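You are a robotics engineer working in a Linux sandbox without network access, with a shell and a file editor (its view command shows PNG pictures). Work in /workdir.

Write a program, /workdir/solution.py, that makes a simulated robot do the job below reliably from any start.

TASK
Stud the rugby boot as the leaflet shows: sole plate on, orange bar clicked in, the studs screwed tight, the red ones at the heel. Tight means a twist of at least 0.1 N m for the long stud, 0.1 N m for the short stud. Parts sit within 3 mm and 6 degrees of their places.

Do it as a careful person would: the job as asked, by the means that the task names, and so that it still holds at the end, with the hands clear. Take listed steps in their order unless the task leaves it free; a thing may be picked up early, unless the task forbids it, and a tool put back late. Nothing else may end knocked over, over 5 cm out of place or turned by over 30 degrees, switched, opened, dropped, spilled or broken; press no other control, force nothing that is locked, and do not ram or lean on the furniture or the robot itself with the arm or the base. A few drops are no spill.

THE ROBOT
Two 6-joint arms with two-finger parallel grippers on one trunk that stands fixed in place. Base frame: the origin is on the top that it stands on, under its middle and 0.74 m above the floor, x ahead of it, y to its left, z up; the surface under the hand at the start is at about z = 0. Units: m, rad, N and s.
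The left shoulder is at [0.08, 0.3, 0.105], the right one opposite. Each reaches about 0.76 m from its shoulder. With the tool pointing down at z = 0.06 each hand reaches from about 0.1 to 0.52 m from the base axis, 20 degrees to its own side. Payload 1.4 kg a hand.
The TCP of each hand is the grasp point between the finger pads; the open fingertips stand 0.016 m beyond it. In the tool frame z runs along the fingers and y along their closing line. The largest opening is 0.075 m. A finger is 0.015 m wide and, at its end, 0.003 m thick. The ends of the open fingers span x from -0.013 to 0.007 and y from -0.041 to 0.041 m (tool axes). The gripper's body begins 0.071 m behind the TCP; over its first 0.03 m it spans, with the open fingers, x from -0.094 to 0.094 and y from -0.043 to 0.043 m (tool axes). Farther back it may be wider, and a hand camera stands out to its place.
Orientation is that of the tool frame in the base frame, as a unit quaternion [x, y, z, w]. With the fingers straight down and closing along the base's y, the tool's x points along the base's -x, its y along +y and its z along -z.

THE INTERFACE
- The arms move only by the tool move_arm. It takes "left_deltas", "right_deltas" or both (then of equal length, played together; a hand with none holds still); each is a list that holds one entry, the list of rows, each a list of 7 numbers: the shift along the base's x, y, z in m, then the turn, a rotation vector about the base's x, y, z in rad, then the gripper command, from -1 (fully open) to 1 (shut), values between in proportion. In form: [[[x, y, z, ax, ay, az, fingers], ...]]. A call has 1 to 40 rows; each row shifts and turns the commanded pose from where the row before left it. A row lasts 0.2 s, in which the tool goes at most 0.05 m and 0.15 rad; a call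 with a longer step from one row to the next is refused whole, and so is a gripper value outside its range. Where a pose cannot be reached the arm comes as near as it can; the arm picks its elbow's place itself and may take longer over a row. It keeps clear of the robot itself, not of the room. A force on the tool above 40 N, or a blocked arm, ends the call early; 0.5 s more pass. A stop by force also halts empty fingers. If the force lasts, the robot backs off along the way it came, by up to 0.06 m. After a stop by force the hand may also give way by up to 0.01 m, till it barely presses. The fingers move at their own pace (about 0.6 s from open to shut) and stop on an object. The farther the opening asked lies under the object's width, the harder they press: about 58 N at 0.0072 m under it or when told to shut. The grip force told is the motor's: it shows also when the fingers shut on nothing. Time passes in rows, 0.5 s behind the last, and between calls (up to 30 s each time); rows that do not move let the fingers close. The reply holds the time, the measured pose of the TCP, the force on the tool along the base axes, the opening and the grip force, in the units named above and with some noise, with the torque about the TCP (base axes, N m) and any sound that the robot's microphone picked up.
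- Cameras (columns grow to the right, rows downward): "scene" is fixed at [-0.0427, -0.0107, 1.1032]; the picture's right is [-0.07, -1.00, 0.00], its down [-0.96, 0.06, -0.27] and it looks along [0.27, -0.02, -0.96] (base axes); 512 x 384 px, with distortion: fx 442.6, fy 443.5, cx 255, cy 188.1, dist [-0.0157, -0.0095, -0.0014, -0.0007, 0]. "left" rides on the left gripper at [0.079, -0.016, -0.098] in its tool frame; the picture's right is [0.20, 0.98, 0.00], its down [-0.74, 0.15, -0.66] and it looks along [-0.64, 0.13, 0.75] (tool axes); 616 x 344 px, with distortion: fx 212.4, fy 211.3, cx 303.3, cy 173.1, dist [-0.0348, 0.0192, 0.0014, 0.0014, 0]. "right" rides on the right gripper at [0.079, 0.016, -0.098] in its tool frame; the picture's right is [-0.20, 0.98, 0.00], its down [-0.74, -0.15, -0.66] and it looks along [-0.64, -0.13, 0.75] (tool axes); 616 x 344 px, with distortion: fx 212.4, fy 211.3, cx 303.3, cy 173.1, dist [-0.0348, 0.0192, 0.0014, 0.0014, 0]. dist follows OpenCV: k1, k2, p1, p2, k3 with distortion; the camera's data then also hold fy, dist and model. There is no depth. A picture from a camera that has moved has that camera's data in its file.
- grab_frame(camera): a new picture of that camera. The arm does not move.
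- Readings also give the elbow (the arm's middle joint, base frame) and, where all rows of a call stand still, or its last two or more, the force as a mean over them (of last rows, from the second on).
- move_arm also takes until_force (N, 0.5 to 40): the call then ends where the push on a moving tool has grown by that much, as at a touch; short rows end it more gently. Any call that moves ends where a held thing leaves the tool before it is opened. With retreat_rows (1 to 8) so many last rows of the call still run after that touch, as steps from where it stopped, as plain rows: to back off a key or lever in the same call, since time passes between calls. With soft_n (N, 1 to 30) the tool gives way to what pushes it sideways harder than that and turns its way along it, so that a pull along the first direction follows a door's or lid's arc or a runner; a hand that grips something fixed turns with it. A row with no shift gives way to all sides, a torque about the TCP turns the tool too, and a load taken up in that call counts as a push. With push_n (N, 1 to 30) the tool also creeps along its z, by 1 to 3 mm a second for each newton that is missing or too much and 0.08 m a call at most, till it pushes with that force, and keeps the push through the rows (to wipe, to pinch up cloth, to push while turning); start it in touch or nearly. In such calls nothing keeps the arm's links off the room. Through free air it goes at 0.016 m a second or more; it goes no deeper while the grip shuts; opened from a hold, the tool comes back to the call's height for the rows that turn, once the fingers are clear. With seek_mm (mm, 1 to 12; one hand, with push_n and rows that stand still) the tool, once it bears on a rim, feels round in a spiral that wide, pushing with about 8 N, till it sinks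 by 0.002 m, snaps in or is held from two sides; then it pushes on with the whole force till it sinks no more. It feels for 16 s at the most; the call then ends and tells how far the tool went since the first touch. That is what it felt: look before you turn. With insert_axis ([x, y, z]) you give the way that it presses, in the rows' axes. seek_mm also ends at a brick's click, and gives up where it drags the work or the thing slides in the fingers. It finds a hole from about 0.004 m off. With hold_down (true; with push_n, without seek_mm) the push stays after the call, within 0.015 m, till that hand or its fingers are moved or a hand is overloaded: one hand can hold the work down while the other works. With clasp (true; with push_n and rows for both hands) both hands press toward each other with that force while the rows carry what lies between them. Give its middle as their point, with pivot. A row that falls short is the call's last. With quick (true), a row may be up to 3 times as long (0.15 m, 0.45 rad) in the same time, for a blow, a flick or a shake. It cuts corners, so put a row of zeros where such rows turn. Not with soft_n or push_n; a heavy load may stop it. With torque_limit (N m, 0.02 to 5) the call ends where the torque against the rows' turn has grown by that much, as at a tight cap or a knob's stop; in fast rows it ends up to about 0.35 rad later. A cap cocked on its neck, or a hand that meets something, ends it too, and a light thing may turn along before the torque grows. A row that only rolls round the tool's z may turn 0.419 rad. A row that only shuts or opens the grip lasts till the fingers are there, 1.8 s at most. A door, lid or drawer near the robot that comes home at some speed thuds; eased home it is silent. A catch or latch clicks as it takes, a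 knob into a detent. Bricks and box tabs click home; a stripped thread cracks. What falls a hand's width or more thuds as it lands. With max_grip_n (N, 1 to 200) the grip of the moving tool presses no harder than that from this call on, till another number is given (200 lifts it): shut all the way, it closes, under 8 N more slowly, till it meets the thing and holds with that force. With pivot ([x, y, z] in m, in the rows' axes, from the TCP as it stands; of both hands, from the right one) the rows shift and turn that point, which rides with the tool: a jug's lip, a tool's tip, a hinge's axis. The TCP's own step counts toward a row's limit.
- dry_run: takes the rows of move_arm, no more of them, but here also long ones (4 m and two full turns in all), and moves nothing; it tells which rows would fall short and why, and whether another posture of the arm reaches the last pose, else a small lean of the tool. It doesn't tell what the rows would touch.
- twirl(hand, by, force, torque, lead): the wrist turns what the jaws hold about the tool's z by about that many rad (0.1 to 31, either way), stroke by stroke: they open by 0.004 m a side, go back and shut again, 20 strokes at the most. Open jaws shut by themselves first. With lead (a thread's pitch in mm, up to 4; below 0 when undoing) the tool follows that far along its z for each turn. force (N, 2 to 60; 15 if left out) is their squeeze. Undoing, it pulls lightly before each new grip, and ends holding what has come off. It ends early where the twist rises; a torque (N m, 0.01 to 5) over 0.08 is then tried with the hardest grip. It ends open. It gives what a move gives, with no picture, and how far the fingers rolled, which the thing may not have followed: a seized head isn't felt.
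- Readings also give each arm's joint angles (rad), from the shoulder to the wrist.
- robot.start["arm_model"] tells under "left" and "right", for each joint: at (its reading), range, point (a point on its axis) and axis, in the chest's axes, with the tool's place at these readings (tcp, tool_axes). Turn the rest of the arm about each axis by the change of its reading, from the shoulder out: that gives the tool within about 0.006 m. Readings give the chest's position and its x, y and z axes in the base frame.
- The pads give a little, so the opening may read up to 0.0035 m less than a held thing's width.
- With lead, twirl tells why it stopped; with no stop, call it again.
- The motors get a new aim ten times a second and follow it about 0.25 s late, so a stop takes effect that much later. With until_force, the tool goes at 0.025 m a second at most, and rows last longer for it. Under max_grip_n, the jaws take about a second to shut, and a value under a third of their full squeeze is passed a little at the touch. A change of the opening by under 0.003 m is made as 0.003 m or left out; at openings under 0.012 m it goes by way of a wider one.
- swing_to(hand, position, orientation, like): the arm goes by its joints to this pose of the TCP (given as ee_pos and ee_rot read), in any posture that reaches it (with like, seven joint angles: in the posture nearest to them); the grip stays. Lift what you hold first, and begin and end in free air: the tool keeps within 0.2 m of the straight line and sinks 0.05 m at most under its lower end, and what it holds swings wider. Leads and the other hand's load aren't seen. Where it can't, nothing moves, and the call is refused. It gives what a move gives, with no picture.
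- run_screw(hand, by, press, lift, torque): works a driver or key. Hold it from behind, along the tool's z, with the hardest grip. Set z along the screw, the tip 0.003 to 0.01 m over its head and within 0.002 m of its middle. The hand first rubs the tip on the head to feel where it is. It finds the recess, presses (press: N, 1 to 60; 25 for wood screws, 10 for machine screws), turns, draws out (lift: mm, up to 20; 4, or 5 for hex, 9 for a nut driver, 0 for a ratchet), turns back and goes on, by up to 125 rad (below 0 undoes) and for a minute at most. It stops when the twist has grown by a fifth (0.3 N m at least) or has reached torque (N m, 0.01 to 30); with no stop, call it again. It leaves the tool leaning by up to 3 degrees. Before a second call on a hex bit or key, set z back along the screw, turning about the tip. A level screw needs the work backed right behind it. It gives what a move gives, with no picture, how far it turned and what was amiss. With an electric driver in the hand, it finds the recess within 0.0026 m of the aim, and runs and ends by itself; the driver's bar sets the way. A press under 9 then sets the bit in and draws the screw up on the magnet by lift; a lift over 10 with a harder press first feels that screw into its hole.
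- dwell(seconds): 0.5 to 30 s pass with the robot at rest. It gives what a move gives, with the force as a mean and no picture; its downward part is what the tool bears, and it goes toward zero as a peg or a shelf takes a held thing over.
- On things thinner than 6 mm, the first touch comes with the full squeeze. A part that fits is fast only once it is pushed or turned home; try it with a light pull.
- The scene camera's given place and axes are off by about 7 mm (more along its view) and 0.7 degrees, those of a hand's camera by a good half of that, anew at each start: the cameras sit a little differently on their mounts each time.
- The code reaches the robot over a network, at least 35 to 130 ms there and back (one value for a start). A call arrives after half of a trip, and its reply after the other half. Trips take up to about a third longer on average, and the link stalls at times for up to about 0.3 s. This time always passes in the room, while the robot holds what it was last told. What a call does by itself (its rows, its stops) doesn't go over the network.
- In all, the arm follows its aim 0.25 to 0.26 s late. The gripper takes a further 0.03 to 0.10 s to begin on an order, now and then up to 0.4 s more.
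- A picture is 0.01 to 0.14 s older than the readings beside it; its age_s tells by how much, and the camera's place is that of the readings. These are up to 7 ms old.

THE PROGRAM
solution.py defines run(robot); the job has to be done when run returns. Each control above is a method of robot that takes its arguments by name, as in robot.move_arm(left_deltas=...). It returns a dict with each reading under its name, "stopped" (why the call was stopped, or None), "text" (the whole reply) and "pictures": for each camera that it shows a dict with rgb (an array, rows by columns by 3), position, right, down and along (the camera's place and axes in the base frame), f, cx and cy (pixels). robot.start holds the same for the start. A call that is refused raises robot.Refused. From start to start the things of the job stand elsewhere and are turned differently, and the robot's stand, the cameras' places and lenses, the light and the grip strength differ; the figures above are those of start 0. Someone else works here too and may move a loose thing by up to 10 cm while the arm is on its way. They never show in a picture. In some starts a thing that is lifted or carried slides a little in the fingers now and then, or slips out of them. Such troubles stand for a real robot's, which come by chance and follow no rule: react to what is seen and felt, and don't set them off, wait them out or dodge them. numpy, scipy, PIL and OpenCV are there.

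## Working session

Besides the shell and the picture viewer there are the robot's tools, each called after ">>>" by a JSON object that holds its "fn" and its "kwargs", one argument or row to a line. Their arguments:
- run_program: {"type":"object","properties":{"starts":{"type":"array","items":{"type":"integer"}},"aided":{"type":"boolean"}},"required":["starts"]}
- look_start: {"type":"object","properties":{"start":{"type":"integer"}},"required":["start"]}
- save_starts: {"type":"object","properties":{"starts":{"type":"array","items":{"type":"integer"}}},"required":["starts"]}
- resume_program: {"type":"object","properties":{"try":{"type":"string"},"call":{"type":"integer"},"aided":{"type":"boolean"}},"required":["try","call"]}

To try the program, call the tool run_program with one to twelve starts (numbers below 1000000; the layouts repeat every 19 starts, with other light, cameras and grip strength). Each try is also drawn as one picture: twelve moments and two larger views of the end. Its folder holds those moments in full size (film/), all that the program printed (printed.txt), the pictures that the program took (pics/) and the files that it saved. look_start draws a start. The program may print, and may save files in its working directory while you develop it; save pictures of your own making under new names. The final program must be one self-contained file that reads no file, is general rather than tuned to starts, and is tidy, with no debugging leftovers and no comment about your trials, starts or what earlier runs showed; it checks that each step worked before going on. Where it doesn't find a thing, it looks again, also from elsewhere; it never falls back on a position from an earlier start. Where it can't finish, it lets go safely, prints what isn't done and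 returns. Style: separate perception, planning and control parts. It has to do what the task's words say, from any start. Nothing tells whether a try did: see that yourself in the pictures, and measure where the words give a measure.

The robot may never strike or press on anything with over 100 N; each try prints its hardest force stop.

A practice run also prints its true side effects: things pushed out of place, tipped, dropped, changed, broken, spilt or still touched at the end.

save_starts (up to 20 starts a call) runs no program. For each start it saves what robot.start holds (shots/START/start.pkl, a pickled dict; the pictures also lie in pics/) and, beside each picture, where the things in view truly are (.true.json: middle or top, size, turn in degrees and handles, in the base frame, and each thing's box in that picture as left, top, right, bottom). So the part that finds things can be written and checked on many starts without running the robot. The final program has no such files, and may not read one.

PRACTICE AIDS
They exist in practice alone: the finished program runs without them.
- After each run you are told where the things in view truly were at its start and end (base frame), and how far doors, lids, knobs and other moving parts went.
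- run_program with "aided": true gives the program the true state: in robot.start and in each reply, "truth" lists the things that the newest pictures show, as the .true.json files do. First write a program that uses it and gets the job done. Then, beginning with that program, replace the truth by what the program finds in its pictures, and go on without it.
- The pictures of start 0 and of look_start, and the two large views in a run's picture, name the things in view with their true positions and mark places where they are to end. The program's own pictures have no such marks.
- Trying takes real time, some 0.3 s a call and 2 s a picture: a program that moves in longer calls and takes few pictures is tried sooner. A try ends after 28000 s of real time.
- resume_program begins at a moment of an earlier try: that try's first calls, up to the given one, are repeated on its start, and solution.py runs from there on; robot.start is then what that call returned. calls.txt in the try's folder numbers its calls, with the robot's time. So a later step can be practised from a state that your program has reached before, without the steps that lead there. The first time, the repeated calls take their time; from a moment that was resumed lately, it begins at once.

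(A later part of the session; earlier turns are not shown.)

```bash
cd /workdir && cat dev/p3_vision.py dev/p4_parts.py dev/p4b_spots.py
```

```text
# ======================================================================================
# Perception: pictures, edge models and their fit
# ======================================================================================

MM = 0.001
# Corners (mm) of one finger, with y from its pad, and of the gripper's body.
FINGER_HULL = MM * np.array([(5, 0, 16.8), (-7.3, 0, 11.8), (7, 2.5, 15.5), (10, 20, -50), (11, 0, -60),
                             (11, 21, -70), (-52, 0, -46), (-52, 0, -70)])
BODY_HULL = MM * np.array([(x, y, z) for x, z in ((12, -63), (-40, -60), (12, -95)) for y in (-58, 58)])


WORK_AREA = ((-0.1, 0.9), (-0.7, 0.7))


class View:
    """A hand camera's picture and the arm's state. Poses named M are those of things in the camera's frame."""

    def __init__(self, picture, calibration=None, q=None, lag=None, opening=None):
        self.calibration, self.q, self.lag, self.opening = calibration, q, lag, opening
        self.rgb = cv2.GaussianBlur(np.asarray(picture["rgb"], np.float32), (0, 0), 0.6)
        self.focal = np.array([picture["f"], picture.get("fy", picture["f"])])
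        self.centre = np.array([picture["cx"], picture["cy"]])
        self.dist = np.array(picture.get("dist", [0] * 5), float)
        self.open = self.bare().open

    def bare(self):
        """The same view with nothing marked as unseen."""
        view = copy.copy(self)
        view.open = np.pad(np.ones_like(self.rgb[2:-2, 2:-2, 0]), 2)
        return view

    def project(self, points):
        depth = np.maximum(points[..., 2], 1e-3)
        x, y = np.clip(points[..., 0] / depth, -3, 3), np.clip(points[..., 1] / depth, -3, 3)
        k1, k2, p1, p2, k3 = self.dist
        r2 = np.minimum(x * x + y * y, 3.5)
        gain = 1 + r2 * (k1 + r2 * (k2 + r2 * k3))
        bent = np.stack([x * gain + 2 * p1 * x * y + p2 * (r2 + 2 * x * x),
                         y * gain + 2 * p2 * x * y + p1 * (r2 + 2 * y * y)], axis=-1)
        return np.where(points[..., 2:] > 0.005, bent * self.focal + self.centre, -999.0)

    @property
    def camera(self):
        return self.calibration.camera(self.q, self.lag)

    def pixels(self, points):
        """Where points of the base frame lie in the picture."""
        return self.project(apply(inv(self.camera), points))

    def rays(self, pixels):
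        K = np.array([[self.focal[0], 0, self.centre[0]], [0, self.focal[1], self.centre[1]], [0, 0, 1]])
        flat = cv2.undistortPoints(np.reshape(pixels, (-1, 1, 2)).astype(float), K, self.dist)[:, 0]
        return np.c_[flat, np.ones(len(flat))]

    def sample(self, image, pixels):
        grid = np.asarray(pixels, np.float32).reshape(len(pixels), -1, 2)
        values = cv2.remap(image, grid, None, cv2.INTER_LINEAR)
        return values.reshape(pixels.shape[:-1] + image.shape[2:])

    def sees(self, pixels):
        return self.sample(self.open, pixels) > 0.99

    def silhouette(self, corners, grow=0):
        """The picture's pixels that a convex body with these corners (camera frame) covers."""
        mask = np.zeros(self.open.shape, np.uint8)
        corners = corners[corners[:, 2] > 0.01]
        if len(corners) >= 3:
            share = np.linspace(0, 1, 5)[:, None, None, None]
            points = (share * corners[:, None] + (1 - share) * corners).reshape(-1, 3)
            cv2.fillConvexPoly(mask, cv2.convexHull(np.round(self.project(points)).astype(np.int32)), 1)
        return cv2.dilate(mask, np.ones((2 * grow + 1,) * 2, np.uint8)) > 0

    def without(self, bodies, grow=1):
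        """The same view with what these convex bodies hide marked as unseen."""
        view = copy.copy(self)
        view.open = self.open.copy()
        for corners in bodies:
            view.open[self.silhouette(corners, grow)] = 0
        return view

    def hide_balls(self, centres, radii):
        rows, columns = self.open.shape
        coarse = np.stack(np.meshgrid(np.arange(1.5, columns, 4), np.arange(1.5, rows, 4)), axis=-1)
        rays, centres = self.rays(coarse), apply(inv(self.camera), centres)
        along = rays @ centres.T / norm(rays)[:, None]
        free = ((along < 0) | (norm(centres) ** 2 - along ** 2 > np.square(radii))).all(1).reshape(coarse.shape[:2])
        self.open *= cv2.resize(free.astype(np.float32), (columns, rows), interpolation=cv2.INTER_NEAREST)

    def past_hand(self, grow=2):
        finger = FINGER_HULL + (0, self.opening / 2, 0)
        to_lens = inv(self.calibration.lens())
        return self.without([apply(to_lens, body) for body in (finger, finger * (1, -1, 1), BODY_HULL)], grow)


class Edges:
    """Points on edges, the stretch of edge that each stands for, and the colour by which its left outshines its right."""

    def __init__(self, points, along, colour):
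        self.points, self.along, self.colour = points, along, np.broadcast_to(colour, points.shape)

    def __add__(self, other):
        return Edges(*(np.vstack(pair) for pair in zip(self.parts(), other.parts())))

    def __getitem__(self, which):
        return Edges(*(part[which] for part in self.parts()))

    def parts(self):
        return self.points, self.along, self.colour

    def moved(self, T):
        return Edges(apply(T, self.points), self.along @ T[:3, :3].T, self.colour)

    def seen_from(self, eye):
        return self


def line_edges(corners, spacing, colour=(0, 0, 0), closed=False):
    corners = np.array(corners, float)
    if corners.shape[1] == 2:
        corners = np.c_[corners, np.zeros(len(corners))]
    points, along = [], []
    for a, b in list(zip(corners, np.roll(corners, -1, axis=0)))[:None if closed else -1]:
        count = max(1, round(norm(b - a) / spacing))
        points += [a + (b - a) * (k + 0.5) / count for k in range(count)]
        along += [(b - a) / count] * count
    return Edges(np.array(points), np.array(along), colour)


def hole_edges(centres, radius, colour, count=10):
    out = np.array([direction(angle) for angle in np.arange(count) * 2 * np.pi / count])
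    points = np.array(centres)[:, None] + radius * out
    return Edges(points.reshape(-1, 3), np.tile(np.cross(out, Z), (len(centres), 1)) * 2 * np.pi * radius / count, colour)


class Slab:
    """A flat thing: its outline, which shows at its lower side where its wall is in sight, and its marks."""

    def __init__(self, outline, thickness, marks):
        self.outline, self.thickness, self.marks = outline, thickness, marks

    def seen_from(self, eye):
        points, along, colour = self.outline.parts()
        walled = (np.cross(along, Z) * (eye - points)).sum(1) > 0
        outline = Edges(points - self.thickness * walled[:, None] * Z, along, colour)
        return outline if self.marks is None else outline + self.marks


class Solid:
    """A small thing made of convex pieces. Creases show wherever they face the eye, soft edges only in outline."""

    def __init__(self, pieces, spacing):
        self.corners, self.planes, edges, faces = np.vstack(pieces), [], [], []
        for corners in pieces:
            hull = ConvexHull(corners)
            self.planes.append(np.unique(hull.equations.round(6), axis=0))
            for face, neighbours in enumerate(hull.neighbors):
                for k, other in enumerate(neighbours):
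                    sides = hull.equations[[face, other]]
                    if other > face and sides[0, :3] @ sides[1, :3] < 0.9999:
                        edges.append(line_edges(corners[np.delete(hull.simplices[face], k)], spacing))
                        faces += [sides] * len(edges[-1].points)
        self.edges, self.faces = sum(edges[1:], edges[0]), np.array(faces)
        self.crease = (self.faces[:, 0, :3] * self.faces[:, 1, :3]).sum(1) < 0.7

    def seen_from(self, eye):
        sight = eye - self.edges.points
        facing = np.einsum("nfk,nk->nf", self.faces[..., :3], sight / norm(sight)[:, None])
        outline = facing.prod(1) < 0
        shown = np.flatnonzero(np.where(self.crease, facing.max(1) > 0.1, outline))
        for planes in self.planes:
            height = self.edges.points[shown] @ planes[:, :3].T + planes[:, 3] + 0.0001
            rise = sight[shown] @ planes[:, :3].T + 1e-12
            enter, leave = np.where(rise < 0, -height / rise, 0).max(1), np.where(rise > 0, -height / rise, 1).min(1)
            shown = shown[enter > leave]
        return self.edges[shown]


class Placed:
    """A model that is given another frame."""

    def __init__(self, model, T):
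        self.model, self.T = model, T

    def seen_from(self, eye):
        return self.model.seen_from(apply(inv(self.T), eye)).moved(self.T)


def edge_pixels(view, edges, M):
    """Where edges lie in the picture, the unit vectors across them toward their right, and their lengths."""
    points = apply(M, edges.points)
    pixels = view.project(points)
    step = 100 * (view.project(points + 0.01 * edges.along @ M[:3, :3].T) - pixels)
    return pixels, step[:, ::-1] * (-1, 1) / (norm(step)[:, None] + 1e-12), norm(step)


def match_edges(view, edges, M, reach, faint=2.0):
    """For each edge point in sight, the shift (px) across the edge to the likeliest step in the picture."""
    pixels, across, _ = edge_pixels(view, edges, M)
    offsets = np.arange(-reach - 1, reach + 1.01, 0.5)
    ladder = pixels[:, None] + offsets[:, None] * across[:, None]
    profile, seen = view.sample(view.rgb, ladder), view.sees(ladder)
    slope = profile[:, :-2] - profile[:, 2:]
    strength = norm(slope) * (np.einsum("nmc,nc->nm", slope, edges.colour) >= 0)
    before, peak, after = strength[:, :-2], strength[:, 1:-1], strength[:, 2:]
    offsets = offsets[2:-2]
    merit = np.sqrt(peak) * np.exp(-0.5 * (offsets / (0.8 * reach)) ** 2)
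    merit *= (peak >= before) & (peak > after) & (peak > faint) & seen[:, :-4] & seen[:, 4:]
    best = np.arange(len(pixels)), merit.argmax(1)
    bend = np.minimum(before[best] - 2 * peak[best] + after[best], -1e-6)
    shift = offsets[best[1]] + 0.25 * (before[best] - after[best]) / bend
    return pixels, across, shift, np.where(merit[best] > 0, peak[best], 0), seen[:, len(offsets) // 2 + 2]


@dataclass
class Fit:
    """A thing's pose in a camera's frame, the covariance of its twist, and how much of it matched."""
    M: np.ndarray
    cover: np.ndarray
    matched: int
    seen: int

    @property
    def share(self):
        return self.matched / max(self.seen, 1)


def track(view, model, M, spread, reaches=(6, 3, 2, 1.5), noise=0.5):
    """Fit a model's edges to the picture, from a pose M whose twist is known within `spread`."""
    start, prior = M, np.diag(1 / np.square(spread))
    for reach in reaches:
        edges = model.seen_from(inv(M)[:3, 3])
        pixels, across, shift, strength, seen = match_edges(view, edges, M, reach)
        aim = pixels + shift[:, None] * across
        for _ in range(3):
            points = apply(M, edges.points)
            depth = np.maximum(points[:, 2:], 0.005)
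            gain = across * view.focal / depth
            gain = np.c_[gain, -(gain * points[:, :2]).sum(1, keepdims=True) / depth] @ M[:3, :3]
            J = np.c_[gain, np.cross(edges.points, gain)]
            miss = ((aim - view.project(points)) * across).sum(1)
            weight = strength / (strength + 4) / (1 + (miss / (0.4 * reach)) ** 2) ** 2 / noise ** 2
            cover = np.linalg.inv(J.T @ (weight[:, None] * J) + prior)
            M = M @ twist(cover @ (J.T @ (weight * miss) - prior @ untwist(inv(start) @ M)))
    matched = int(((strength > 0) & (abs(miss) < 0.7)).sum())
    return Fit(M, cover, matched, int(seen.sum()))


def grain(view):
    """For each pixel, the doubled direction of its gradient, as long as the gradient is clear, and a toll."""
    gx, gy = (cv2.Sobel(np.log(view.rgb + 8), cv2.CV_32F, *order, scale=1 / 8) for order in ((1, 0), (0, 1)))
    xx, xy, yy = (gx * gx).sum(2), (gx * gy).sum(2), (gy * gy).sum(2)
    steep = np.sqrt(xx + yy + 1e-9)
    steep *= steep + 0.15
    return np.dstack([(xx - yy) / steep, 2 * xy / steep, np.full_like(xy, -0.1)]) * view.open[..., None]


def scan(views, model, poses, shifts):
    """How many mm of a model's edges show in all of a camera's pictures, for each pose M and each shift in pixels."""
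    view, grains, scores = views[0], [grain(view) for view in views], []
    for M in poses:
        pixels, across, length = edge_pixels(view, model.seen_from(inv(M)[:3, 3]), M)
        wanted = np.c_[across[:, 0] ** 2 - across[:, 1] ** 2, 2 * across.prod(1), np.ones(len(across))]
        shown = [np.einsum("spk,pk->sp", view.sample(image, shifts[:, None] + pixels), wanted) for image in grains]
        scores.append(np.min(shown, axis=0) @ length * M[2, 3] / view.focal[0] / MM)
    return np.array(scores)


def search(views, kind, count):
    """The likeliest poses of a thing that stands on the table, from the contrast across its outline."""
    edges, cell = kind.model.outline, kind.cell
    edges = edges[np.linspace(0, len(edges.points) - 1, 44).astype(int)]
    left = 0.9 * cell * np.cross(Z, edges.along) / norm(edges.along)[:, None]
    pairs = apply(kind.rest, np.stack([edges.points + left, edges.points - left], axis=1))
    heights, level = np.unique(pairs[..., 2].round(2 if np.ptp(pairs[..., 2]) > 0.01 else 3), return_inverse=True)
    rim = int(norm(pairs[..., :2]).max() / cell) + 2
    xs, ys = (np.arange(low - rim * cell, high + rim * cell, cell) for low, high in WORK_AREA)
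    yaws = np.arange(0, 2 * np.pi, np.radians(5))
    score = np.zeros((len(yaws), len(xs) - 2 * rim, len(ys) - 2 * rim), np.float32)
    for view in views:
        shade = np.log(np.maximum(view.rgb @ edges.colour[0].astype(np.float32), 0) + 10) / 0.3
        shade[view.open == 0] = np.nan
        maps = []
        for height in heights:
            pixels = view.pixels(np.stack(np.meshgrid(xs, ys, [height], indexing="ij"), axis=-1)[:, :, 0])
            maps.append(np.where(view.sees(pixels), view.sample(shade, pixels), np.float32(np.nan)))
        for sheet, yaw in zip(score, yaws):
            corners = rim + np.round((pairs @ rot(yaw * Z).T)[..., :2] / cell).astype(int)
            for levels, pair in zip(level.reshape(-1, 2), corners):
                bright, dark = (maps[k][i:i + len(sheet), j:j + sheet.shape[1]] for k, (i, j) in zip(levels, pair))
                sheet += cv2.patchNaNs(np.clip(bright - dark, -1, 1), 0)
    found = []
    for _ in range(count):
        k, i, j = np.unravel_index(score.argmax(), score.shape)
        found.append(flat_pose(xs[i + rim], ys[j + rim], yaws[k]) @ kind.rest)
        score[abs(wrap(yaws - yaws[k])) < 0.5, max(i - 5, 0):i + 6, max(j - 5, 0):j + 6] = -np.inf
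    return found

# ======================================================================================
# Perception: what the things look like
# ======================================================================================

WHITE, WARM = (0, 0, 1), (1, 0, -1)
# Plate and boot share a frame: x toward the toe, z = 0 at the top of the seated plate and of the inserts.
PLATE_OUTLINE = MM * np.array([
    (-143.7, 5.3), (-143.8, -5.4), (-137, -20.4), (-129.6, -26.7), (-120, -31.5), (-102.4, -34.4),
    (-86.7, -33.9), (-74.8, -31.4), (-46.1, -23), (-35, -22.8), (-21.4, -27.2), (7.6, -42.5), (26.2, -49),
    (39.8, -51.7), (65.4, -52.9), (77.1, -52.4), (92.6, -49.1), (110.6, -44), (125.1, -36.8), (134.5, -27.5),
    (140.2, -15.7), (140.2, -4.2), (133.9, 8.5), (125.4, 17.7), (116.1, 24.7), (101.5, 32.5), (79.8, 40.9),
    (66.3, 43.7), (42.2, 46.2), (29.3, 45.3), (15.6, 41.9), (6.5, 38.3), (-20.6, 23.9), (-34.2, 20.4),
    (-46.7, 21.6), (-72.6, 30.8), (-85, 33.8), (-97.8, 34.8), (-112.3, 33.2), (-121, 31.1), (-129.4, 26.9),
    (-136.8, 20.7)])
INSOLE_OUTLINE = MM * np.array([
    (-126.9, 0), (-123, -8.5), (-115.2, -13.2), (-96.1, -16.4), (-38.8, -17.8), (-9.6, -22.7), (20.6, -29.4),
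    (43.2, -33.3), (72.2, -34.1), (93.4, -30), (110.8, -23.9), (119.5, -17.5), (123.6, -10.2), (120.3, -3.6),
    (114.6, 2.8), (105.3, 9.7), (76.6, 22.4), (59.9, 25.6), (35.6, 27.9), (13.2, 24.1), (-8.2, 19), (-27.2, 16.4),
    (-45.8, 15.9), (-64, 16.6), (-92.5, 17), (-114.8, 13.6), (-123, 8.8)])
INSOLE_DEPTH = 0.0045
HOLES = MM * np.array([(-106.9, 21.5, 0), (-106.9, -21.5, 0), (35.3, 27.4, 0), (35.3, -32.6, 0),
                       (94.8, 18.2, 0), (94.8, -31.8, 0)])
SLOT, SLOT_HALF = MM * np.array([-38.7, -1.1, 0]), MM * np.array([30.4, 7.3])
PLATE_THICKNESS = 0.005
HOLDER_HALF = MM * np.array([79.7, 54.7])
HOLDER_TOP = 0.015
HOLDER_HOLES = MM * np.array([(x, y, 0) for x in (-52, 0, 52) for y in (-27, 27)])
LEAFLET_SIZE = (0.42, 0.297)
LEAFLET_LEAN = np.radians(27)


def rectangle(low, high):
    return np.array([low, (high[0], low[1]), high, (low[0], high[1])], float)


@dataclass
class Kind:
    """A kind of flat thing: its edges, its pose over its place on the table and how surely it has that pose,
    the grid on which it is searched, and how many edge points make a sighting."""
    model: Slab
    rest: np.ndarray
    spread: tuple
    cell: float
    enough: int
    rough: float = 1

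    def stands(self, T):
        place = T @ inv(self.rest)
        return abs(place[2, 3]) < 0.04 and place[2, 2] > 0.98


KINDS = {
    "boot": Kind(Slab(line_edges(INSOLE_OUTLINE, 0.006, WARM, True).moved(pose(-INSOLE_DEPTH * Z)), 0,
                      hole_edges(HOLES, 0.0026, WARM, 8)),
                 pose((0, 0, 0.143)), (1, 1, 0.002, 0.002, 0.002, 3), 0.006, 45),
    "leaflet": Kind(Slab(line_edges(rectangle((-LEAFLET_SIZE[0] / 2, 0), (LEAFLET_SIZE[0] / 2, LEAFLET_SIZE[1])),
                                    0.015, WHITE, True), 0, None),
                    pose((0, 0, 0), rot((np.pi / 2 - LEAFLET_LEAN) * X)), (1, 1, 1, 0.03, 3, 3), 0.015, 35, 20),
    "plate": Kind(Slab(line_edges(PLATE_OUTLINE, 0.007, WHITE, True), PLATE_THICKNESS,
                       hole_edges(HOLES, 0.0059, WHITE)
                       + line_edges(rectangle(SLOT[:2] - SLOT_HALF, SLOT[:2] + SLOT_HALF)[::-1], 0.006, WHITE, True)),
                  pose((0, 0, 0.017)), (1, 1, 0.0005, 0.004, 0.003, 3), 0.006, 55),
    "holder": Kind(Slab(line_edges(rectangle(-HOLDER_HALF, HOLDER_HALF), 0.008, WARM, True), 0,
                        hole_edges(HOLDER_HOLES, 0.003, WARM, 6)),
                   pose((0, 0, HOLDER_TOP)), (1, 1, 0.0005, 0.002, 0.002, 3), 0.007, 40, 2),
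}
# Boxes round the things, in their own frames.
BULK = {
    "boot": [((-0.146, -0.046, -0.143), (-0.02, 0.04, -0.007)), ((-0.02, -0.055, -0.143), (0.11, 0.048, -0.007)),
             ((0.11, -0.046, -0.05), (0.142, 0.03, -0.007)), ((-0.139, -0.048, -0.143), (0.139, 0.048, -0.128))],
    "leaflet": [((-0.212, 0, -0.004), (0.212, 0.3, 0.002)), ((-0.212, 0, -0.1), (0.212, 0.25, 0))],
    "plate": [((-0.144, -0.035, -0.005), (-0.01, 0.035, 0)), ((-0.01, -0.053, -0.005), (0.14, 0.047, 0))],
    "holder": [((*-HOLDER_HALF, -HOLDER_TOP), (*HOLDER_HALF, 0))],
}
PLATE_REST = [((-0.093, -0.046, -0.017), (-0.072, 0.046, -0.005)), ((0.07, -0.046, -0.017), (0.091, 0.046, -0.005)),
              ((-0.08, -0.012, -0.017), (0.08, 0.012, -0.012))]
# The bench round the boot's stand, and the board at its back.
BENCH_HALF = np.array([0.62, 0.41])
BACKBOARD = ((-0.66, 0.43, -0.143), (0.66, 0.5, -0.02))
FINGER_LINES = MM * np.array([[(2.6, 0, 15.8), (-7.3, 0, 11.8), (-40.2, 0, -31.4)],
                              [(9.2, 16.7, -41.5), (8.1, 6.6, -14.3), (7.05, 2.4, 14.0)]])


def finger_edges(opening):
    lines = FINGER_LINES + (0, opening / 2, 0)
    edges = [line_edges(line, 0.003, (1, 0, -0.7)) for line in (*lines[:, ::-1], *(lines * (1, -1, 1)))]
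    return sum(edges[1:], edges[0])

# A stud's frame has its origin on the seat, z toward the tip of the cone and x through a corner of the hex.
HEX_FLATS, HEX_HEIGHT, SHANK, PITCH = 0.017, 0.008, 0.007, 0.0008
ON_CORNERS = 0.0172          # the fingers' opening reads more than this on a stud's corners, less on its flats
STUD_LENGTH = {"long": 0.0208, "short": 0.0169}
BAR_CORNERS = MM * np.array([(s * x, y, z) for s in (-1, 1) for y in (-7, 7) for x, z in ((30, 0), (30, 7), (18, 14))])


def ring(radius, z, count):
    return np.array([radius * direction(angle) + z * Z for angle in np.arange(count) * 2 * np.pi / count])


def stud_solid(length):
    corner = HEX_FLATS / np.sqrt(3)
    pieces = [(corner, 0, corner, HEX_HEIGHT, 6), (0.0076, HEX_HEIGHT - MM, 0.0061, length, 20),
              (0.0023, MM, 0.0023, -SHANK, 10)]
    return Solid([np.vstack([ring(r0, z0, n), ring(r1, z1, n)]) for r0, z0, r1, z1, n in pieces], 0.0015)


@dataclass
class Piece:
    """A kind of small part: its shape, its middle and size, the edge length (mm) that makes a sighting, and
    the ways it can lie: tilt about y, roll about z, and how much (mm of edge) speaks against that way."""
    model: Solid
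    middle: np.ndarray
    radius: float
    enough: float
    attitudes: tuple

    @property
    def reach(self):
        """How far round a point it is looked for."""
        return 0.35 * self.radius + 0.004

    def rests(self):
        return [(self.lying(tilt, roll), doubt) for tilt, roll, doubt in self.attitudes]

    def lying(self, tilt, roll):
        """Its pose when it lies so with its middle over the origin."""
        R = rot(np.radians(tilt) * Y) @ rot(np.radians(roll) * Z)
        return pose((*-(R @ self.middle)[:2], -(self.model.corners @ R[2]).min()), R)


PIECES = {
    "long": Piece(stud_solid(STUD_LENGTH["long"]), 0.009 * Z, 0.014, 20,
                  ((100, 30, 0), (106, 0, 0.5), (180, 0, 6), (49, 30, 6), (0, 0, 6))),
    "short": Piece(stud_solid(STUD_LENGTH["short"]), 0.007 * Z, 0.013, 16,
                   ((90, 30, 0), (105, 30, 1.5), (112, 0, 1.5), (180, 0, 6), (49, 30, 6), (0, 0, 6))),
    "bar": Piece(Solid([BAR_CORNERS], 0.003), 0.007 * Z, 0.031, 45, ((0, 0, 0), (90, 90, 8), (180, 0, 12))),
}


@dataclass
class Part:
    """A thing to pick up: its pose, the height of what it rests on, and its scores for each way of lying."""
    kind: str
    T: np.ndarray
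    ground: float
    score: float = 0.0
    evidence: np.ndarray = 0.0

    @property
    def middle(self):
        return apply(self.T, PIECES[self.kind].middle if self.kind in PIECES else (0, 0, 0))

    @property
    def tilt(self):
        return np.arccos(np.clip(self.T[2, 2], -1, 1))

    @property
    def on_end(self):
        return abs(self.T[2, 2]) > 0.95

    @property
    def upset(self):
        """Whether it lies so that no grip can seat it."""
        return self.T[2, 2] < (-0.95 if self.kind in STUD_LENGTH else 0.5)


def pixel_shifts(view, point, reach):
    """A grid of shifts in the picture that covers so many metres round a point."""
    count = reach * view.focal[0] / norm(point - view.camera[:3, 3])
    steps = np.arange(-np.ceil(count), count + 1, max(1, count // 10))
    return np.stack(np.meshgrid(steps, steps), axis=-1).reshape(-1, 2)


def locate(view, kind, point, ground, rests, reach, evidence=0.0):
    """The part near a point, in the likeliest of these rest poses; `evidence` is from an earlier look."""
    piece, to_camera, eye = PIECES[kind], inv(view.camera), view.camera[:3, 3]
    shifts, yaws = pixel_shifts(view, point, reach), np.radians(np.arange(0, 360, 6))
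    poses = [to_camera @ flat_pose(*point[:2], yaw, ground) for yaw in yaws]
    scores = np.array([scan([view], Placed(piece.model, rest), poses, shifts) - doubt for rest, doubt in rests])
    evidence = evidence + scores.max(2)
    i, k = np.unravel_index(evidence.argmax(), evidence.shape)
    rest = rests[i][0]
    middle = np.r_[point[:2], ground + apply(rest, piece.middle)[2]]
    ray = view.camera[:3, :3] @ view.rays(view.pixels(middle) + shifts[scores[i, k].argmax()])[0]
    place = flat_pose(*(eye + ray * (middle[2] - eye[2]) / ray[2])[:2], yaws[k], ground)
    fit = track(view, Placed(piece.model, rest), to_camera @ place, (0.002, 0.002, 0.0003, 0.01, 0.01, 0.08), (2, 1.5, 1.5))
    return Part(kind, view.camera @ fit.M @ rest, ground, scores[i, k].max(), evidence)


def ramp(value, low, high):
    return np.clip((value - low) / (high - low), 0, 1)


def tints(rgb, seen):
    """How red, how grey and how orange each cell of a plan view is against the table round it."""
    r, g, b = np.moveaxis(np.log(rgb + 6), -1, 0)
    shades = np.dstack([r - g, g - b, g / 2])
    shades -= np.median(shades[seen], axis=0)
    coded = np.clip(128 + 150 * shades * seen[..., None], 0, 255).astype(np.uint8)
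    ruddy, yellow, bright = np.moveaxis(shades - (cv2.medianBlur(coded, 25) - 128.0) / 150, -1, 0)
    strong, orange = ramp(ruddy, 0.25, 0.5), ramp(yellow - 0.15 * ruddy, 0, 0.12)
    return np.dstack([strong * (1 - orange), 0.6 * ramp(-ruddy - yellow, 0.04, 0.25) * ramp(bright, -0.2, 0), strong * orange])


def plan_grid(area, cell=0.0025):
    return np.stack(np.meshgrid(*(np.arange(low, high, cell) for low, high in area), [0.0], indexing="ij"), axis=-1)[:, :, 0]


def find_spots(views, points):
    """For each kind of small part, the points of a plan grid where its colour shows and how clearly, the clearest first."""
    colours, sight = np.zeros(points.shape), np.zeros(points.shape[:2])
    for view in views:
        pixels, way = view.pixels(points), view.camera[:3, 3] - points
        sharpness = np.minimum((view.focal[0] * 0.0025 * way[..., 2] / norm(way) ** 2) ** 2, 4)
        seen = view.sees(pixels) & (sharpness > 0.2)
        if seen.sum() > 500:
            colours += (seen * sharpness)[..., None] * tints(view.sample(view.rgb, pixels), seen)
            sight += seen * sharpness
    red, grey, orange = np.moveaxis(colours / (sight[..., None] + 0.3), -1, 0)
    spots = {}
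    for kind, colour, rivals, size in (("long", red, orange, 2), ("short", grey, 0.15 * (sight < 0.13), 2), ("bar", orange, 0, 4)):
        near = cv2.GaussianBlur(colour, (0, 0), size)
        clear = near - 2 * cv2.GaussianBlur(colour + rivals, (0, 0), 4 * size)
        peaks = np.argwhere((near == cv2.dilate(near, np.ones((4 * size + 1,) * 2))) & (clear > 0.07))
        spots[kind] = sorted(((points[i, j], clear[i, j]) for i, j in peaks), key=lambda spot: -spot[1])
    return spots
```

```bash
cd /workdir && cat dev/p5_map.py dev/p7_scene.py dev/dbg.py
```

```text
# ======================================================================================
# Perception: the map, which calibrates the arms as it grows
# ======================================================================================


class Thing:
    """Something in one place; once it has moved, a new Thing stands for it. Rough things calibrate little."""

    def __init__(self, name, rest, spread, rough=1):
        self.name, self.T, self.rest, self.spread, self.rough = name, rest, rest, np.array(spread, float), rough


class Sighting:
    """A fit as a measurement. Without a thing it is one of the fingers, and tells how the camera is mounted."""

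    SLOP = np.array([0.0002] * 3 + [0.0012] * 3)          # what the calibration leaves open of a camera's pose

    def __init__(self, view, fit, thing=None):
        self.calibration, self.q, self.lag, self.thing = view.calibration, view.q, view.lag, thing
        self.back = inv(fit.M)
        R, lever = self.back[:3, :3], np.cross(self.back[:3, 3], self.back[:3, :3].T).T
        slop = np.block([[R, lever], [0 * R, R]]) * self.SLOP * (0 if thing is None else thing.rough)
        self.whiten = np.linalg.inv(np.linalg.cholesky(fit.cover + slop @ slop.T))


class Map:
    def __init__(self, calibrations):
        self.calibrations, self.sightings = list(calibrations), []

    def add(self, view, fit, thing=None):
        self.sightings.append(Sighting(view, fit, thing))

    def adjust(self, rounds=2):
        """Move the things and calibrate the cameras so that all sightings agree (robust Gauss-Newton)."""
        things = list(dict.fromkeys(s.thing for s in self.sightings if s.thing is not None))
        spreads = [c.SPREAD.ravel() for c in self.calibrations] + [thing.spread for thing in things]
        spread, ends = np.concatenate(spreads), np.cumsum([len(part) for part in spreads])
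        columns = dict(zip(self.calibrations + things, np.split(np.arange(ends[-1]), ends[:-1])))
        for _ in range(rounds):
            off = np.concatenate([(c.values - c.USUAL).ravel() for c in self.calibrations]
                                 + [untwist(inv(thing.rest) @ thing.T) for thing in things])
            normal, pull = np.diag(spread ** -2), off / spread ** 2
            for calibration in self.calibrations:
                own = [s for s in self.sightings if s.calibration is calibration]
                for sighting, miss, J in zip(own, *self.linearise(calibration, own)):
                    used = np.r_[columns[calibration], columns.get(sighting.thing, [])].astype(int)
                    J, weight = J[:, :len(used)], 1 / (1 + miss @ miss / 30)
                    normal[np.ix_(used, used)] += weight * J.T @ J
                    pull[used] += weight * J.T @ miss
                    sighting.misfit = norm(miss)
            step = -np.linalg.solve(normal, pull)
            for calibration in self.calibrations:
                calibration.values = calibration.values + step[columns[calibration]].reshape(-1, 6)
            for thing in things:
                thing.T = thing.T @ twist(step[columns[thing]])

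    @staticmethod
    def linearise(calibration, sightings, tiny=1e-6):
        """The sightings' whitened misfits, and their slopes by the arm's values and by each thing's twist."""
        if not sightings:
            return [], []
        q, lag, back, whiten = (np.array([getattr(s, name) for s in sightings]) for name in ("q", "lag", "back", "whiten"))
        fixed = np.array([s.thing is not None for s in sightings])[:, None, None]
        places = np.array([np.eye(4) if s.thing is None else s.thing.T for s in sightings])

        def misfit(values, nudge=np.eye(4)):
            camera = np.where(fixed, calibration.camera(q, lag, values), calibration.lens(values))
            return (whiten @ untwist(back @ inv(camera) @ places @ nudge)[..., None])[..., 0]

        values = calibration.values
        miss = misfit(values)
        moved = [misfit(values + change.reshape(values.shape)) for change in tiny * np.eye(values.size)]
        moved += [misfit(values, twist(change)) for change in tiny * np.eye(6)]
        return miss, (np.stack(moved, axis=-1) - miss[..., None]) / tiny

# ======================================================================================
# Perception: the scene
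# ======================================================================================

WIDE = np.array([0.02] * 3 + [0.08] * 3)
NARROW = np.array([0.004] * 3 + [0.02] * 3)
ALOFT = 0.1          # what lies higher lies on the boot


def box_corners(box):
    return apply(box.T, box.half * [(x, y, z) for x in (-1, 1) for y in (-1, 1) for z in (-1, 1)])


class Scene:
    """What is known of the room, from the hands' pictures."""

    def __init__(self, robot, arms):
        self.robot, self.arms, self.overhead = robot, arms, FixedCamera(robot.start["pictures"]["scene"])
        self.map = Map([arm.calibration for arm in arms] + [self.overhead])
        self.things, self.in_sight = {}, set()
        self.spots, self.hints = ({kind: [] for kind in PIECES} for _ in range(2))
        self.fixtures = {"robot": [MAST, *FOOT, *CLAMPS], "rest": [], "board": [], "fittings": []}

    def frame(self, name):
        return self.things[name].T

    def covered(self):
        """Whether the plate lies on the boot."""
        return "plate" in self.things and self.frame("plate")[2, 3] > ALOFT

    def furniture(self):
        """Boxes round the large things, by name."""
        boxes = dict(self.fixtures)
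        for name, thing in self.things.items():
            boxes[name] = [Box(thing.T, low, high) for low, high in BULK.get(name, ())]
        return boxes

    def look(self, arm=None):
        """A picture of an arm's camera, or of the scene camera, with the robot in it marked as unseen."""
        if arm is None:
            view = View(self.robot.grab_frame(camera="scene")["pictures"]["scene"], self.overhead)
        else:
            view = arm.look()
            if view.opening > FULL_OPENING - 0.001:
                self.see_fingers(view)
            view = view.past_hand()
        for other in self.arms:
            if other is not arm:
                shape = other.shape()
                view.hide_balls(shape.balls(other.q[None])[0], shape.radii + 0.01)
        return view

    def see_fingers(self, view):
        edges, M = finger_edges(FULL_OPENING), inv(view.calibration.lens())
        known = sum(s.thing is None and s.calibration is view.calibration for s in self.map.sightings)
        shifts = [(0, 0)] if known > 1 else [(x, y) for x in (-0.004, 0, 0.004) for y in (-0.004, 0, 0.004)]
        fits = [track(view, edges, shifted(M, (x, y, 0)), [0.005] * 3 + [0.012] * 3, (7, 4, 2, 1.5)) for x, y in shifts]
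        fit = max(fits, key=lambda fit: fit.matched)
        if fit.share > 0.7 and known < 5:
            self.map.add(view, fit)
            self.map.adjust(1)

    def unobstructed(self, view, name):
        """The view without what hides a thing, or the table."""
        hiding = {"leaflet": ("boot",), "table": ("boot", "leaflet", "plate", *self.fixtures)}.get(name, ("boot", "leaflet"))
        if name == "boot" or (name == "plate" and self.covered()):
            hiding = ("fittings",)
        boxes, to_camera = self.furniture(), inv(view.camera)
        return view.without([apply(to_camera, box_corners(box)) for key in hiding for box in boxes.get(key, ())])

    def follow(self, view, name, spread=NARROW):
        """Fit a known thing near its place; a good fit goes into the map. None if too little of it is in sight."""
        M, enough = inv(view.camera) @ self.frame(name), KINDS[name].enough
        fit = track(self.unobstructed(view, name), KINDS[name].model, M, spread)
        if fit.share < 0.6 or fit.matched < enough:
            return False if fit.share < 0.45 and fit.seen > enough else None
        self.map.add(view, fit, self.things[name])
        return True

    def refresh(self, view, empty=True):
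        """Take in a picture. It calibrates the arm, and shows where loose things are now."""
        self.in_sight = set()
        for name in ("plate", "holder") if self.covered() else ("boot", "plate", "holder"):
            seen = self.follow(view, name) if name in self.things else None
            if seen or (seen is False and empty and name != "boot" and self.discover([view], name, moved=True)):
                self.in_sight.add(name)
        self.map.adjust()

    def loosen(self, name):
        """From now on a thing that may have been touched counts as a new one."""
        if name in self.things:
            old = self.things[name]
            self.things[name] = Thing(name, old.T, KINDS[name].spread, old.rough)

    def discover(self, views, name, moved=False):
        """Search whole pictures for a thing. It counts as a new one unless it is about where it was."""
        kind, seen = KINDS[name], [self.unobstructed(view, name) for view in views]
        best, most = None, 1.3 * kind.enough
        for guess in search(seen, kind, 3):
            fits = [(view, track(view, kind.model, inv(view.camera) @ guess, WIDE, (8, 5, 3, 2, 1.5))) for view in seen]
            fits = [(view, fit) for view, fit in fits if fit.share > 0.7 and fit.matched > 0.5 * kind.enough
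                    and kind.stands(view.camera @ fit.M)]
            if sum(fit.matched for _, fit in fits) > most:
                best, most = fits, sum(fit.matched for _, fit in fits)
        if best is None:
            return False
        view, fit = max(best, key=lambda pair: pair[1].matched)
        T, known = view.camera @ fit.M, self.things.get(name)
        if known is None or norm(known.T[:3, 3] - T[:3, 3]) > (0.004 if moved else 0.08):
            place = T @ inv(kind.rest)
            rest = flat_pose(*place[:2, 3], heading(place[:, 0])) @ kind.rest
            self.things[name] = Thing(name, rest, kind.spread, kind.rough)
            if moved and name == "plate":
                self.place_plate(T)
        for view, fit in best:
            if self.frame(name)[:3, 0] @ T[:3, 0] < 0:
                fit = track(view, kind.model, fit.M @ pose(rotation=rot(np.pi * Z)), NARROW)
            self.map.add(view, fit, self.things[name])
        return True

    def take_in(self, views):
        """Find the large things in the first pictures of the room."""
        missed = []
        for view in views:
            for name in ("boot", "plate", "holder"):
                if (name in self.things and self.follow(view, name)) or self.discover([view], name):
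                    self.map.adjust()
                else:
                    missed.append((view, name))
        for name in KINDS:
            if name not in self.things and self.discover(views, name):
                self.map.adjust()
        for view, name in missed:
            if name in self.things:
                self.follow(view, name)
        self.map.adjust()
        if "plate" in self.things:
            self.fixtures["rest"] = [Box(self.frame("plate"), *ends) for ends in PLATE_REST]
        if "boot" in self.things:
            self.fixtures["board"] = [Box(self.frame("boot"), *BACKBOARD)]
            self.chart(views)

    def take_in_again(self, views):
        """Find the loose things afresh."""
        for name in ("plate", "holder"):
            if not (name in self.things and any([self.follow(view, name) for view in views])):
                self.discover(views, name, moved=True)
        self.map.adjust()
        self.chart(views)

    def in_holder(self, points):
        if "holder" not in self.things:
            return np.zeros(points.shape[:-1], bool)
        return (abs(apply(inv(self.frame("holder")), points)[..., :2]) < HOLDER_HALF).all(-1) & (points[..., 2] < ALOFT)

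    def ground(self, points):
        """The height of the table, the holder or the fitted plate under points."""
        return np.where(points[..., 2] > ALOFT, self.frame("boot")[2, 3], HOLDER_TOP * self.in_holder(points))

    def on_bench(self, points, margin=0.0):
        return (abs(apply(inv(self.frame("boot")), points)[..., :2]) < BENCH_HALF - margin).all(-1)

    def spots_in(self, views, area=WORK_AREA):
        points = plan_grid(area)
        points[..., 2] = self.ground(points) + 0.012
        return find_spots([self.unobstructed(view, "table") for view in views], points)

    def chart(self, views):
        """Note from an overview where small parts clearly are, and where they might be."""
        sighted = {sighting.calibration for sighting in self.map.sightings}
        for kind, spots in self.spots_in([view for view in views if view.calibration in sighted]).items():
            spots = [(point, clear) for point, clear in spots if self.on_bench(point) and point[0] > 0]
            self.spots[kind] = [point for point, clear in spots if clear > 0.2]
            self.hints[kind] = [point for point, clear in spots if clear <= 0.2][:4]

    def strays(self, view, kind):
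        """The point, if any, where a small part has fallen onto the fitted plate."""
        piece, view, T = PIECES[kind], self.unobstructed(view, "plate"), self.frame("plate")
        points = apply(T, plan_grid(((-0.125, 0.125), (-0.036, 0.04)), 2 * piece.reach).reshape(-1, 3) + 0.01 * Z)
        parts = [locate(view, kind, point, T[2, 3], piece.rests()[:1], piece.reach) for point in points]
        best = max(parts, key=lambda part: part.score)
        return [best.middle] if best.score > piece.enough else []

    def places(self, kind):
        """Points where things of a kind are thought to be, the first to be taken first."""
        if kind == "plate":
            return [self.frame(kind)[:3, 3]] if kind in self.things else []
        return list(self.spots[kind])

    def forget(self, kind, point):
        """A thing is not in this place, or no longer."""
        if kind == "plate":
            self.things.pop(kind, None)
        else:
            self.spots[kind] = [spot for spot in self.spots[kind] if norm((spot - point)[:2]) > PIECES[kind].radius + 0.004]
            self.loosen("holder")

    def remember(self, kind, point, first=True):
        """A small part is in this place; it is to be taken first, or last."""
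        if kind in PIECES:
            self.forget(kind, point)
            self.spots[kind].insert(0 if first else len(self.spots[kind]), point)

    def inspect(self, view, kind, point, earlier=None):
        """The thing of this kind near a point, or None. An earlier sight of it helps to tell how it lies,
        and how far off it is when the camera is low."""
        if kind == "plate":
            T = self.frame(kind)
            return Part(kind, T, apply(T, GRIP_POINTS[kind] * (1, 1, 0))[2] - PLATE_THICKNESS) if kind in self.in_sight else None
        piece = PIECES[kind]
        if earlier is None:
            near = [spot for spot, _ in self.spots_in([view], point[:2, None] + (-0.12, 0.12))[kind] if norm((spot - point)[:2]) < 0.02]
            point = near[0] if near else point
        rests = piece.rests() + ([] if kind == "bar" else [(pose(), 0 if self.in_holder(point) else 99)])
        part = locate(view, kind, point, float(self.ground(point)), rests, piece.reach, earlier.evidence if earlier else 0)
        if earlier is None:
            return part if part.score > piece.enough else None
        sight = part.middle - view.camera[:3, 3]
        ahead, trust = direction(heading(sight)), 1 / (1 + (0.5 * norm(sight[:2]) / sight[2]) ** 2)
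        part.T = shifted(part.T, (1 - trust) * ((earlier.middle - part.middle) @ ahead) * ahead)
        return part if part.score > 0.65 * piece.enough else None

    def plate_in_hand(self, view, held):
        """The plate's pose in the tool frame, from the one it had when gripped; None if it isn't seen."""
        to_lens, pivot = inv(view.calibration.lens()), apply(held, GRIP_POINTS["plate"])
        guesses = [turned(held @ pose(x * X), pitch * Y, pivot) for x in (0, -0.008, 0.008) for pitch in np.arange(-5, 6) * 0.06]
        fits = [track(view, KINDS["plate"].model, to_lens @ guess, (0.004, 0.002, 0.003, 0.03, 0.06, 0.05), (8, 5, 3, 2, 1.5))
                for guess in guesses]
        fit = max(fits, key=lambda fit: fit.matched)
        self.score = fit.share
        return inv(to_lens) @ fit.M if fit.share > 0.55 else None

    def part_in_hand(self, views, kind, held):
        """A small part's pose in the tool frame, or None. It keeps its place in the pictures, and what lies behind does not."""
        piece, views, to_lens = PIECES[kind], [view.bare() for view in views], inv(views[0].calibration.lens())
        view, middle = views[-1], apply(held, piece.middle)
        model = Placed(piece.model, flat_pose(0, 0, np.pi / 6 * (kind != "bar" and view.opening > ON_CORNERS)))
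        pitches, slides = np.arange(-12, 13) * (0.04 if kind in STUD_LENGTH else 0.004), np.repeat(np.arange(-20, 21) * 0.7, 3)
        poses = [to_lens @ turned(held, pitch * Y, middle) for pitch in pitches]
        shifts = np.c_[0.2 * np.sign(to_lens[0, 0]) * slides + np.resize([-1, 0, 1], len(slides)), -slides]
        scores = scan(views, model, poses, shifts) - piece.enough * (0.6 * abs(pitches)[:, None] + 0.015 * abs(slides))
        k, j = np.unravel_index(scores.argmax(), scores.shape)
        centre = apply(to_lens, middle)
        ray = view.rays(view.project(centre) + shifts[j])[0]
        guess = shifted(poses[k], ray * norm(centre) / norm(ray) - centre)
        fit = track(view, model, guess, (0.0005, 0.0005, 0.0005, 0.01, 0.03, 0.02), (1.5, 1.5))
        self.score = scores[k, j]
        return inv(to_lens) @ fit.M if scores[k, j] > 0.35 * piece.enough else None

    def place_plate(self, T):
        self.things["plate"] = Thing("plate", T, (0.01, 0.01, 0.005, 0.05, 0.05, 0.1))

    def fitted(self, kind, T):
        corners = PIECES[kind].model.corners
        self.fixtures["fittings"].append(Box(T, corners.min(0).clip((-1, -1, 0)), corners.max(0)))

import pickle,time,traceback
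work=run
np.set_printoptions(precision=4, suppress=True, linewidth=170)
LOG=[]; TRUTH={}
_look=Arm.look; _read=Arm.read; _play=Arm.play
class Spy:
    def __init__(s,r): s.r=r; s.start=r.start; s.Refused=r.Refused; s.truth=[]; s.clock=0; s.tag=''
    def __getattr__(s,n):
        def f(**k):
            r=getattr(s.r,n)(**k); s.last=r; s.clock=r.get('clock',s.clock)
            if r.get('truth'): s.truth=r['truth']
            if n=='grab_frame':
                s.pic=r['pictures'][k['camera']]
                if k['camera']=='scene':
                    p=dict(s.pic); p['rgb']=cv2.imencode('.png',p['rgb'])[1]; LOG.append(('view',dict(hand=None,pic=p,truth=s.truth,clock=s.clock,tag=s.tag)))
            return r
        return f
def look(arm):
    v=_look(arm); p=dict(arm.robot.pic); p['rgb']=cv2.imencode('.png',p['rgb'])[1]
    LOG.append(('view',dict(hand=arm.hand,pic=p,q=arm.q,lag=arm.lag,opening=arm.opening,truth=arm.robot.truth,clock=arm.robot.clock,tag=arm.robot.tag,values=arm.calibration.values))); return v
def play(arm,aims,*a,**k):
    q0=arm.q; x=None
    try: r=_play(arm,aims,*a,**k)
    except Trouble as e: x=e; r=str(e)
    LOG.append(('play',dict(hand=arm.hand,q0=q0,aims=np.array(aims),aim=arm.aim,q=arm.q,stopped=r,k=k,text=' '.join(l for l in arm.robot.last['text'].split('\n') if 'heard' in l or 'reach' in l or 'stopped' in l),clock=arm.robot.clock,tag=arm.robot.tag,friction=arm.friction.copy(),offset=arm.offset.copy(),tool=arm.tool,opening=arm.opening,force=arm.robot.last[arm.hand+'_wrist_force'],torque=arm.robot.last[arm.hand+'_wrist_torque'],truth=arm.robot.truth)))
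    if x: raise x
    return r
Arm.look=look; Arm.play=play
def brief(x):
    if isinstance(x,Part): return dict(kind=x.kind,T=x.T,ground=x.ground,score=x.score,middle=x.middle)
    if isinstance(x,Move): return dict(hand=x.arm.hand,take=x.take,leave=x.leave,merit=x.merit,final=x.final,opening=x.opening)
    return x
def note(tag,*a): SPY.tag=tag; LOG.append(('note',dict(tag=tag,a=[brief(x) for x in a],clock=SPY.clock,truth=SPY.truth,tools={x.hand:x.tool for x in JOB[0].arms},things={k:t.T for k,t in JOB[0].scene.things.items()})))
JOB=[]; _init=Job.__init__
def init(s,r): _init(s,r); JOB.append(s)
Job.__init__=init
def run(robot):
    global SPY
    SPY=robot=Spy(robot); LOG.append(('start',{**robot.start,'pictures':{k:{**p,'rgb':None} for k,p in robot.start['pictures'].items()}}))
    try: work(robot)
    except Exception: t=traceback.format_exc().split('\n'); print(t[-2],'|',[l.split(', in ')[-1]+':'+l.split(',')[1][6:] for l in t if l.startswith('  File')][2:])
    finally: pickle.dump(LOG,open('log.pkl','wb'))
```

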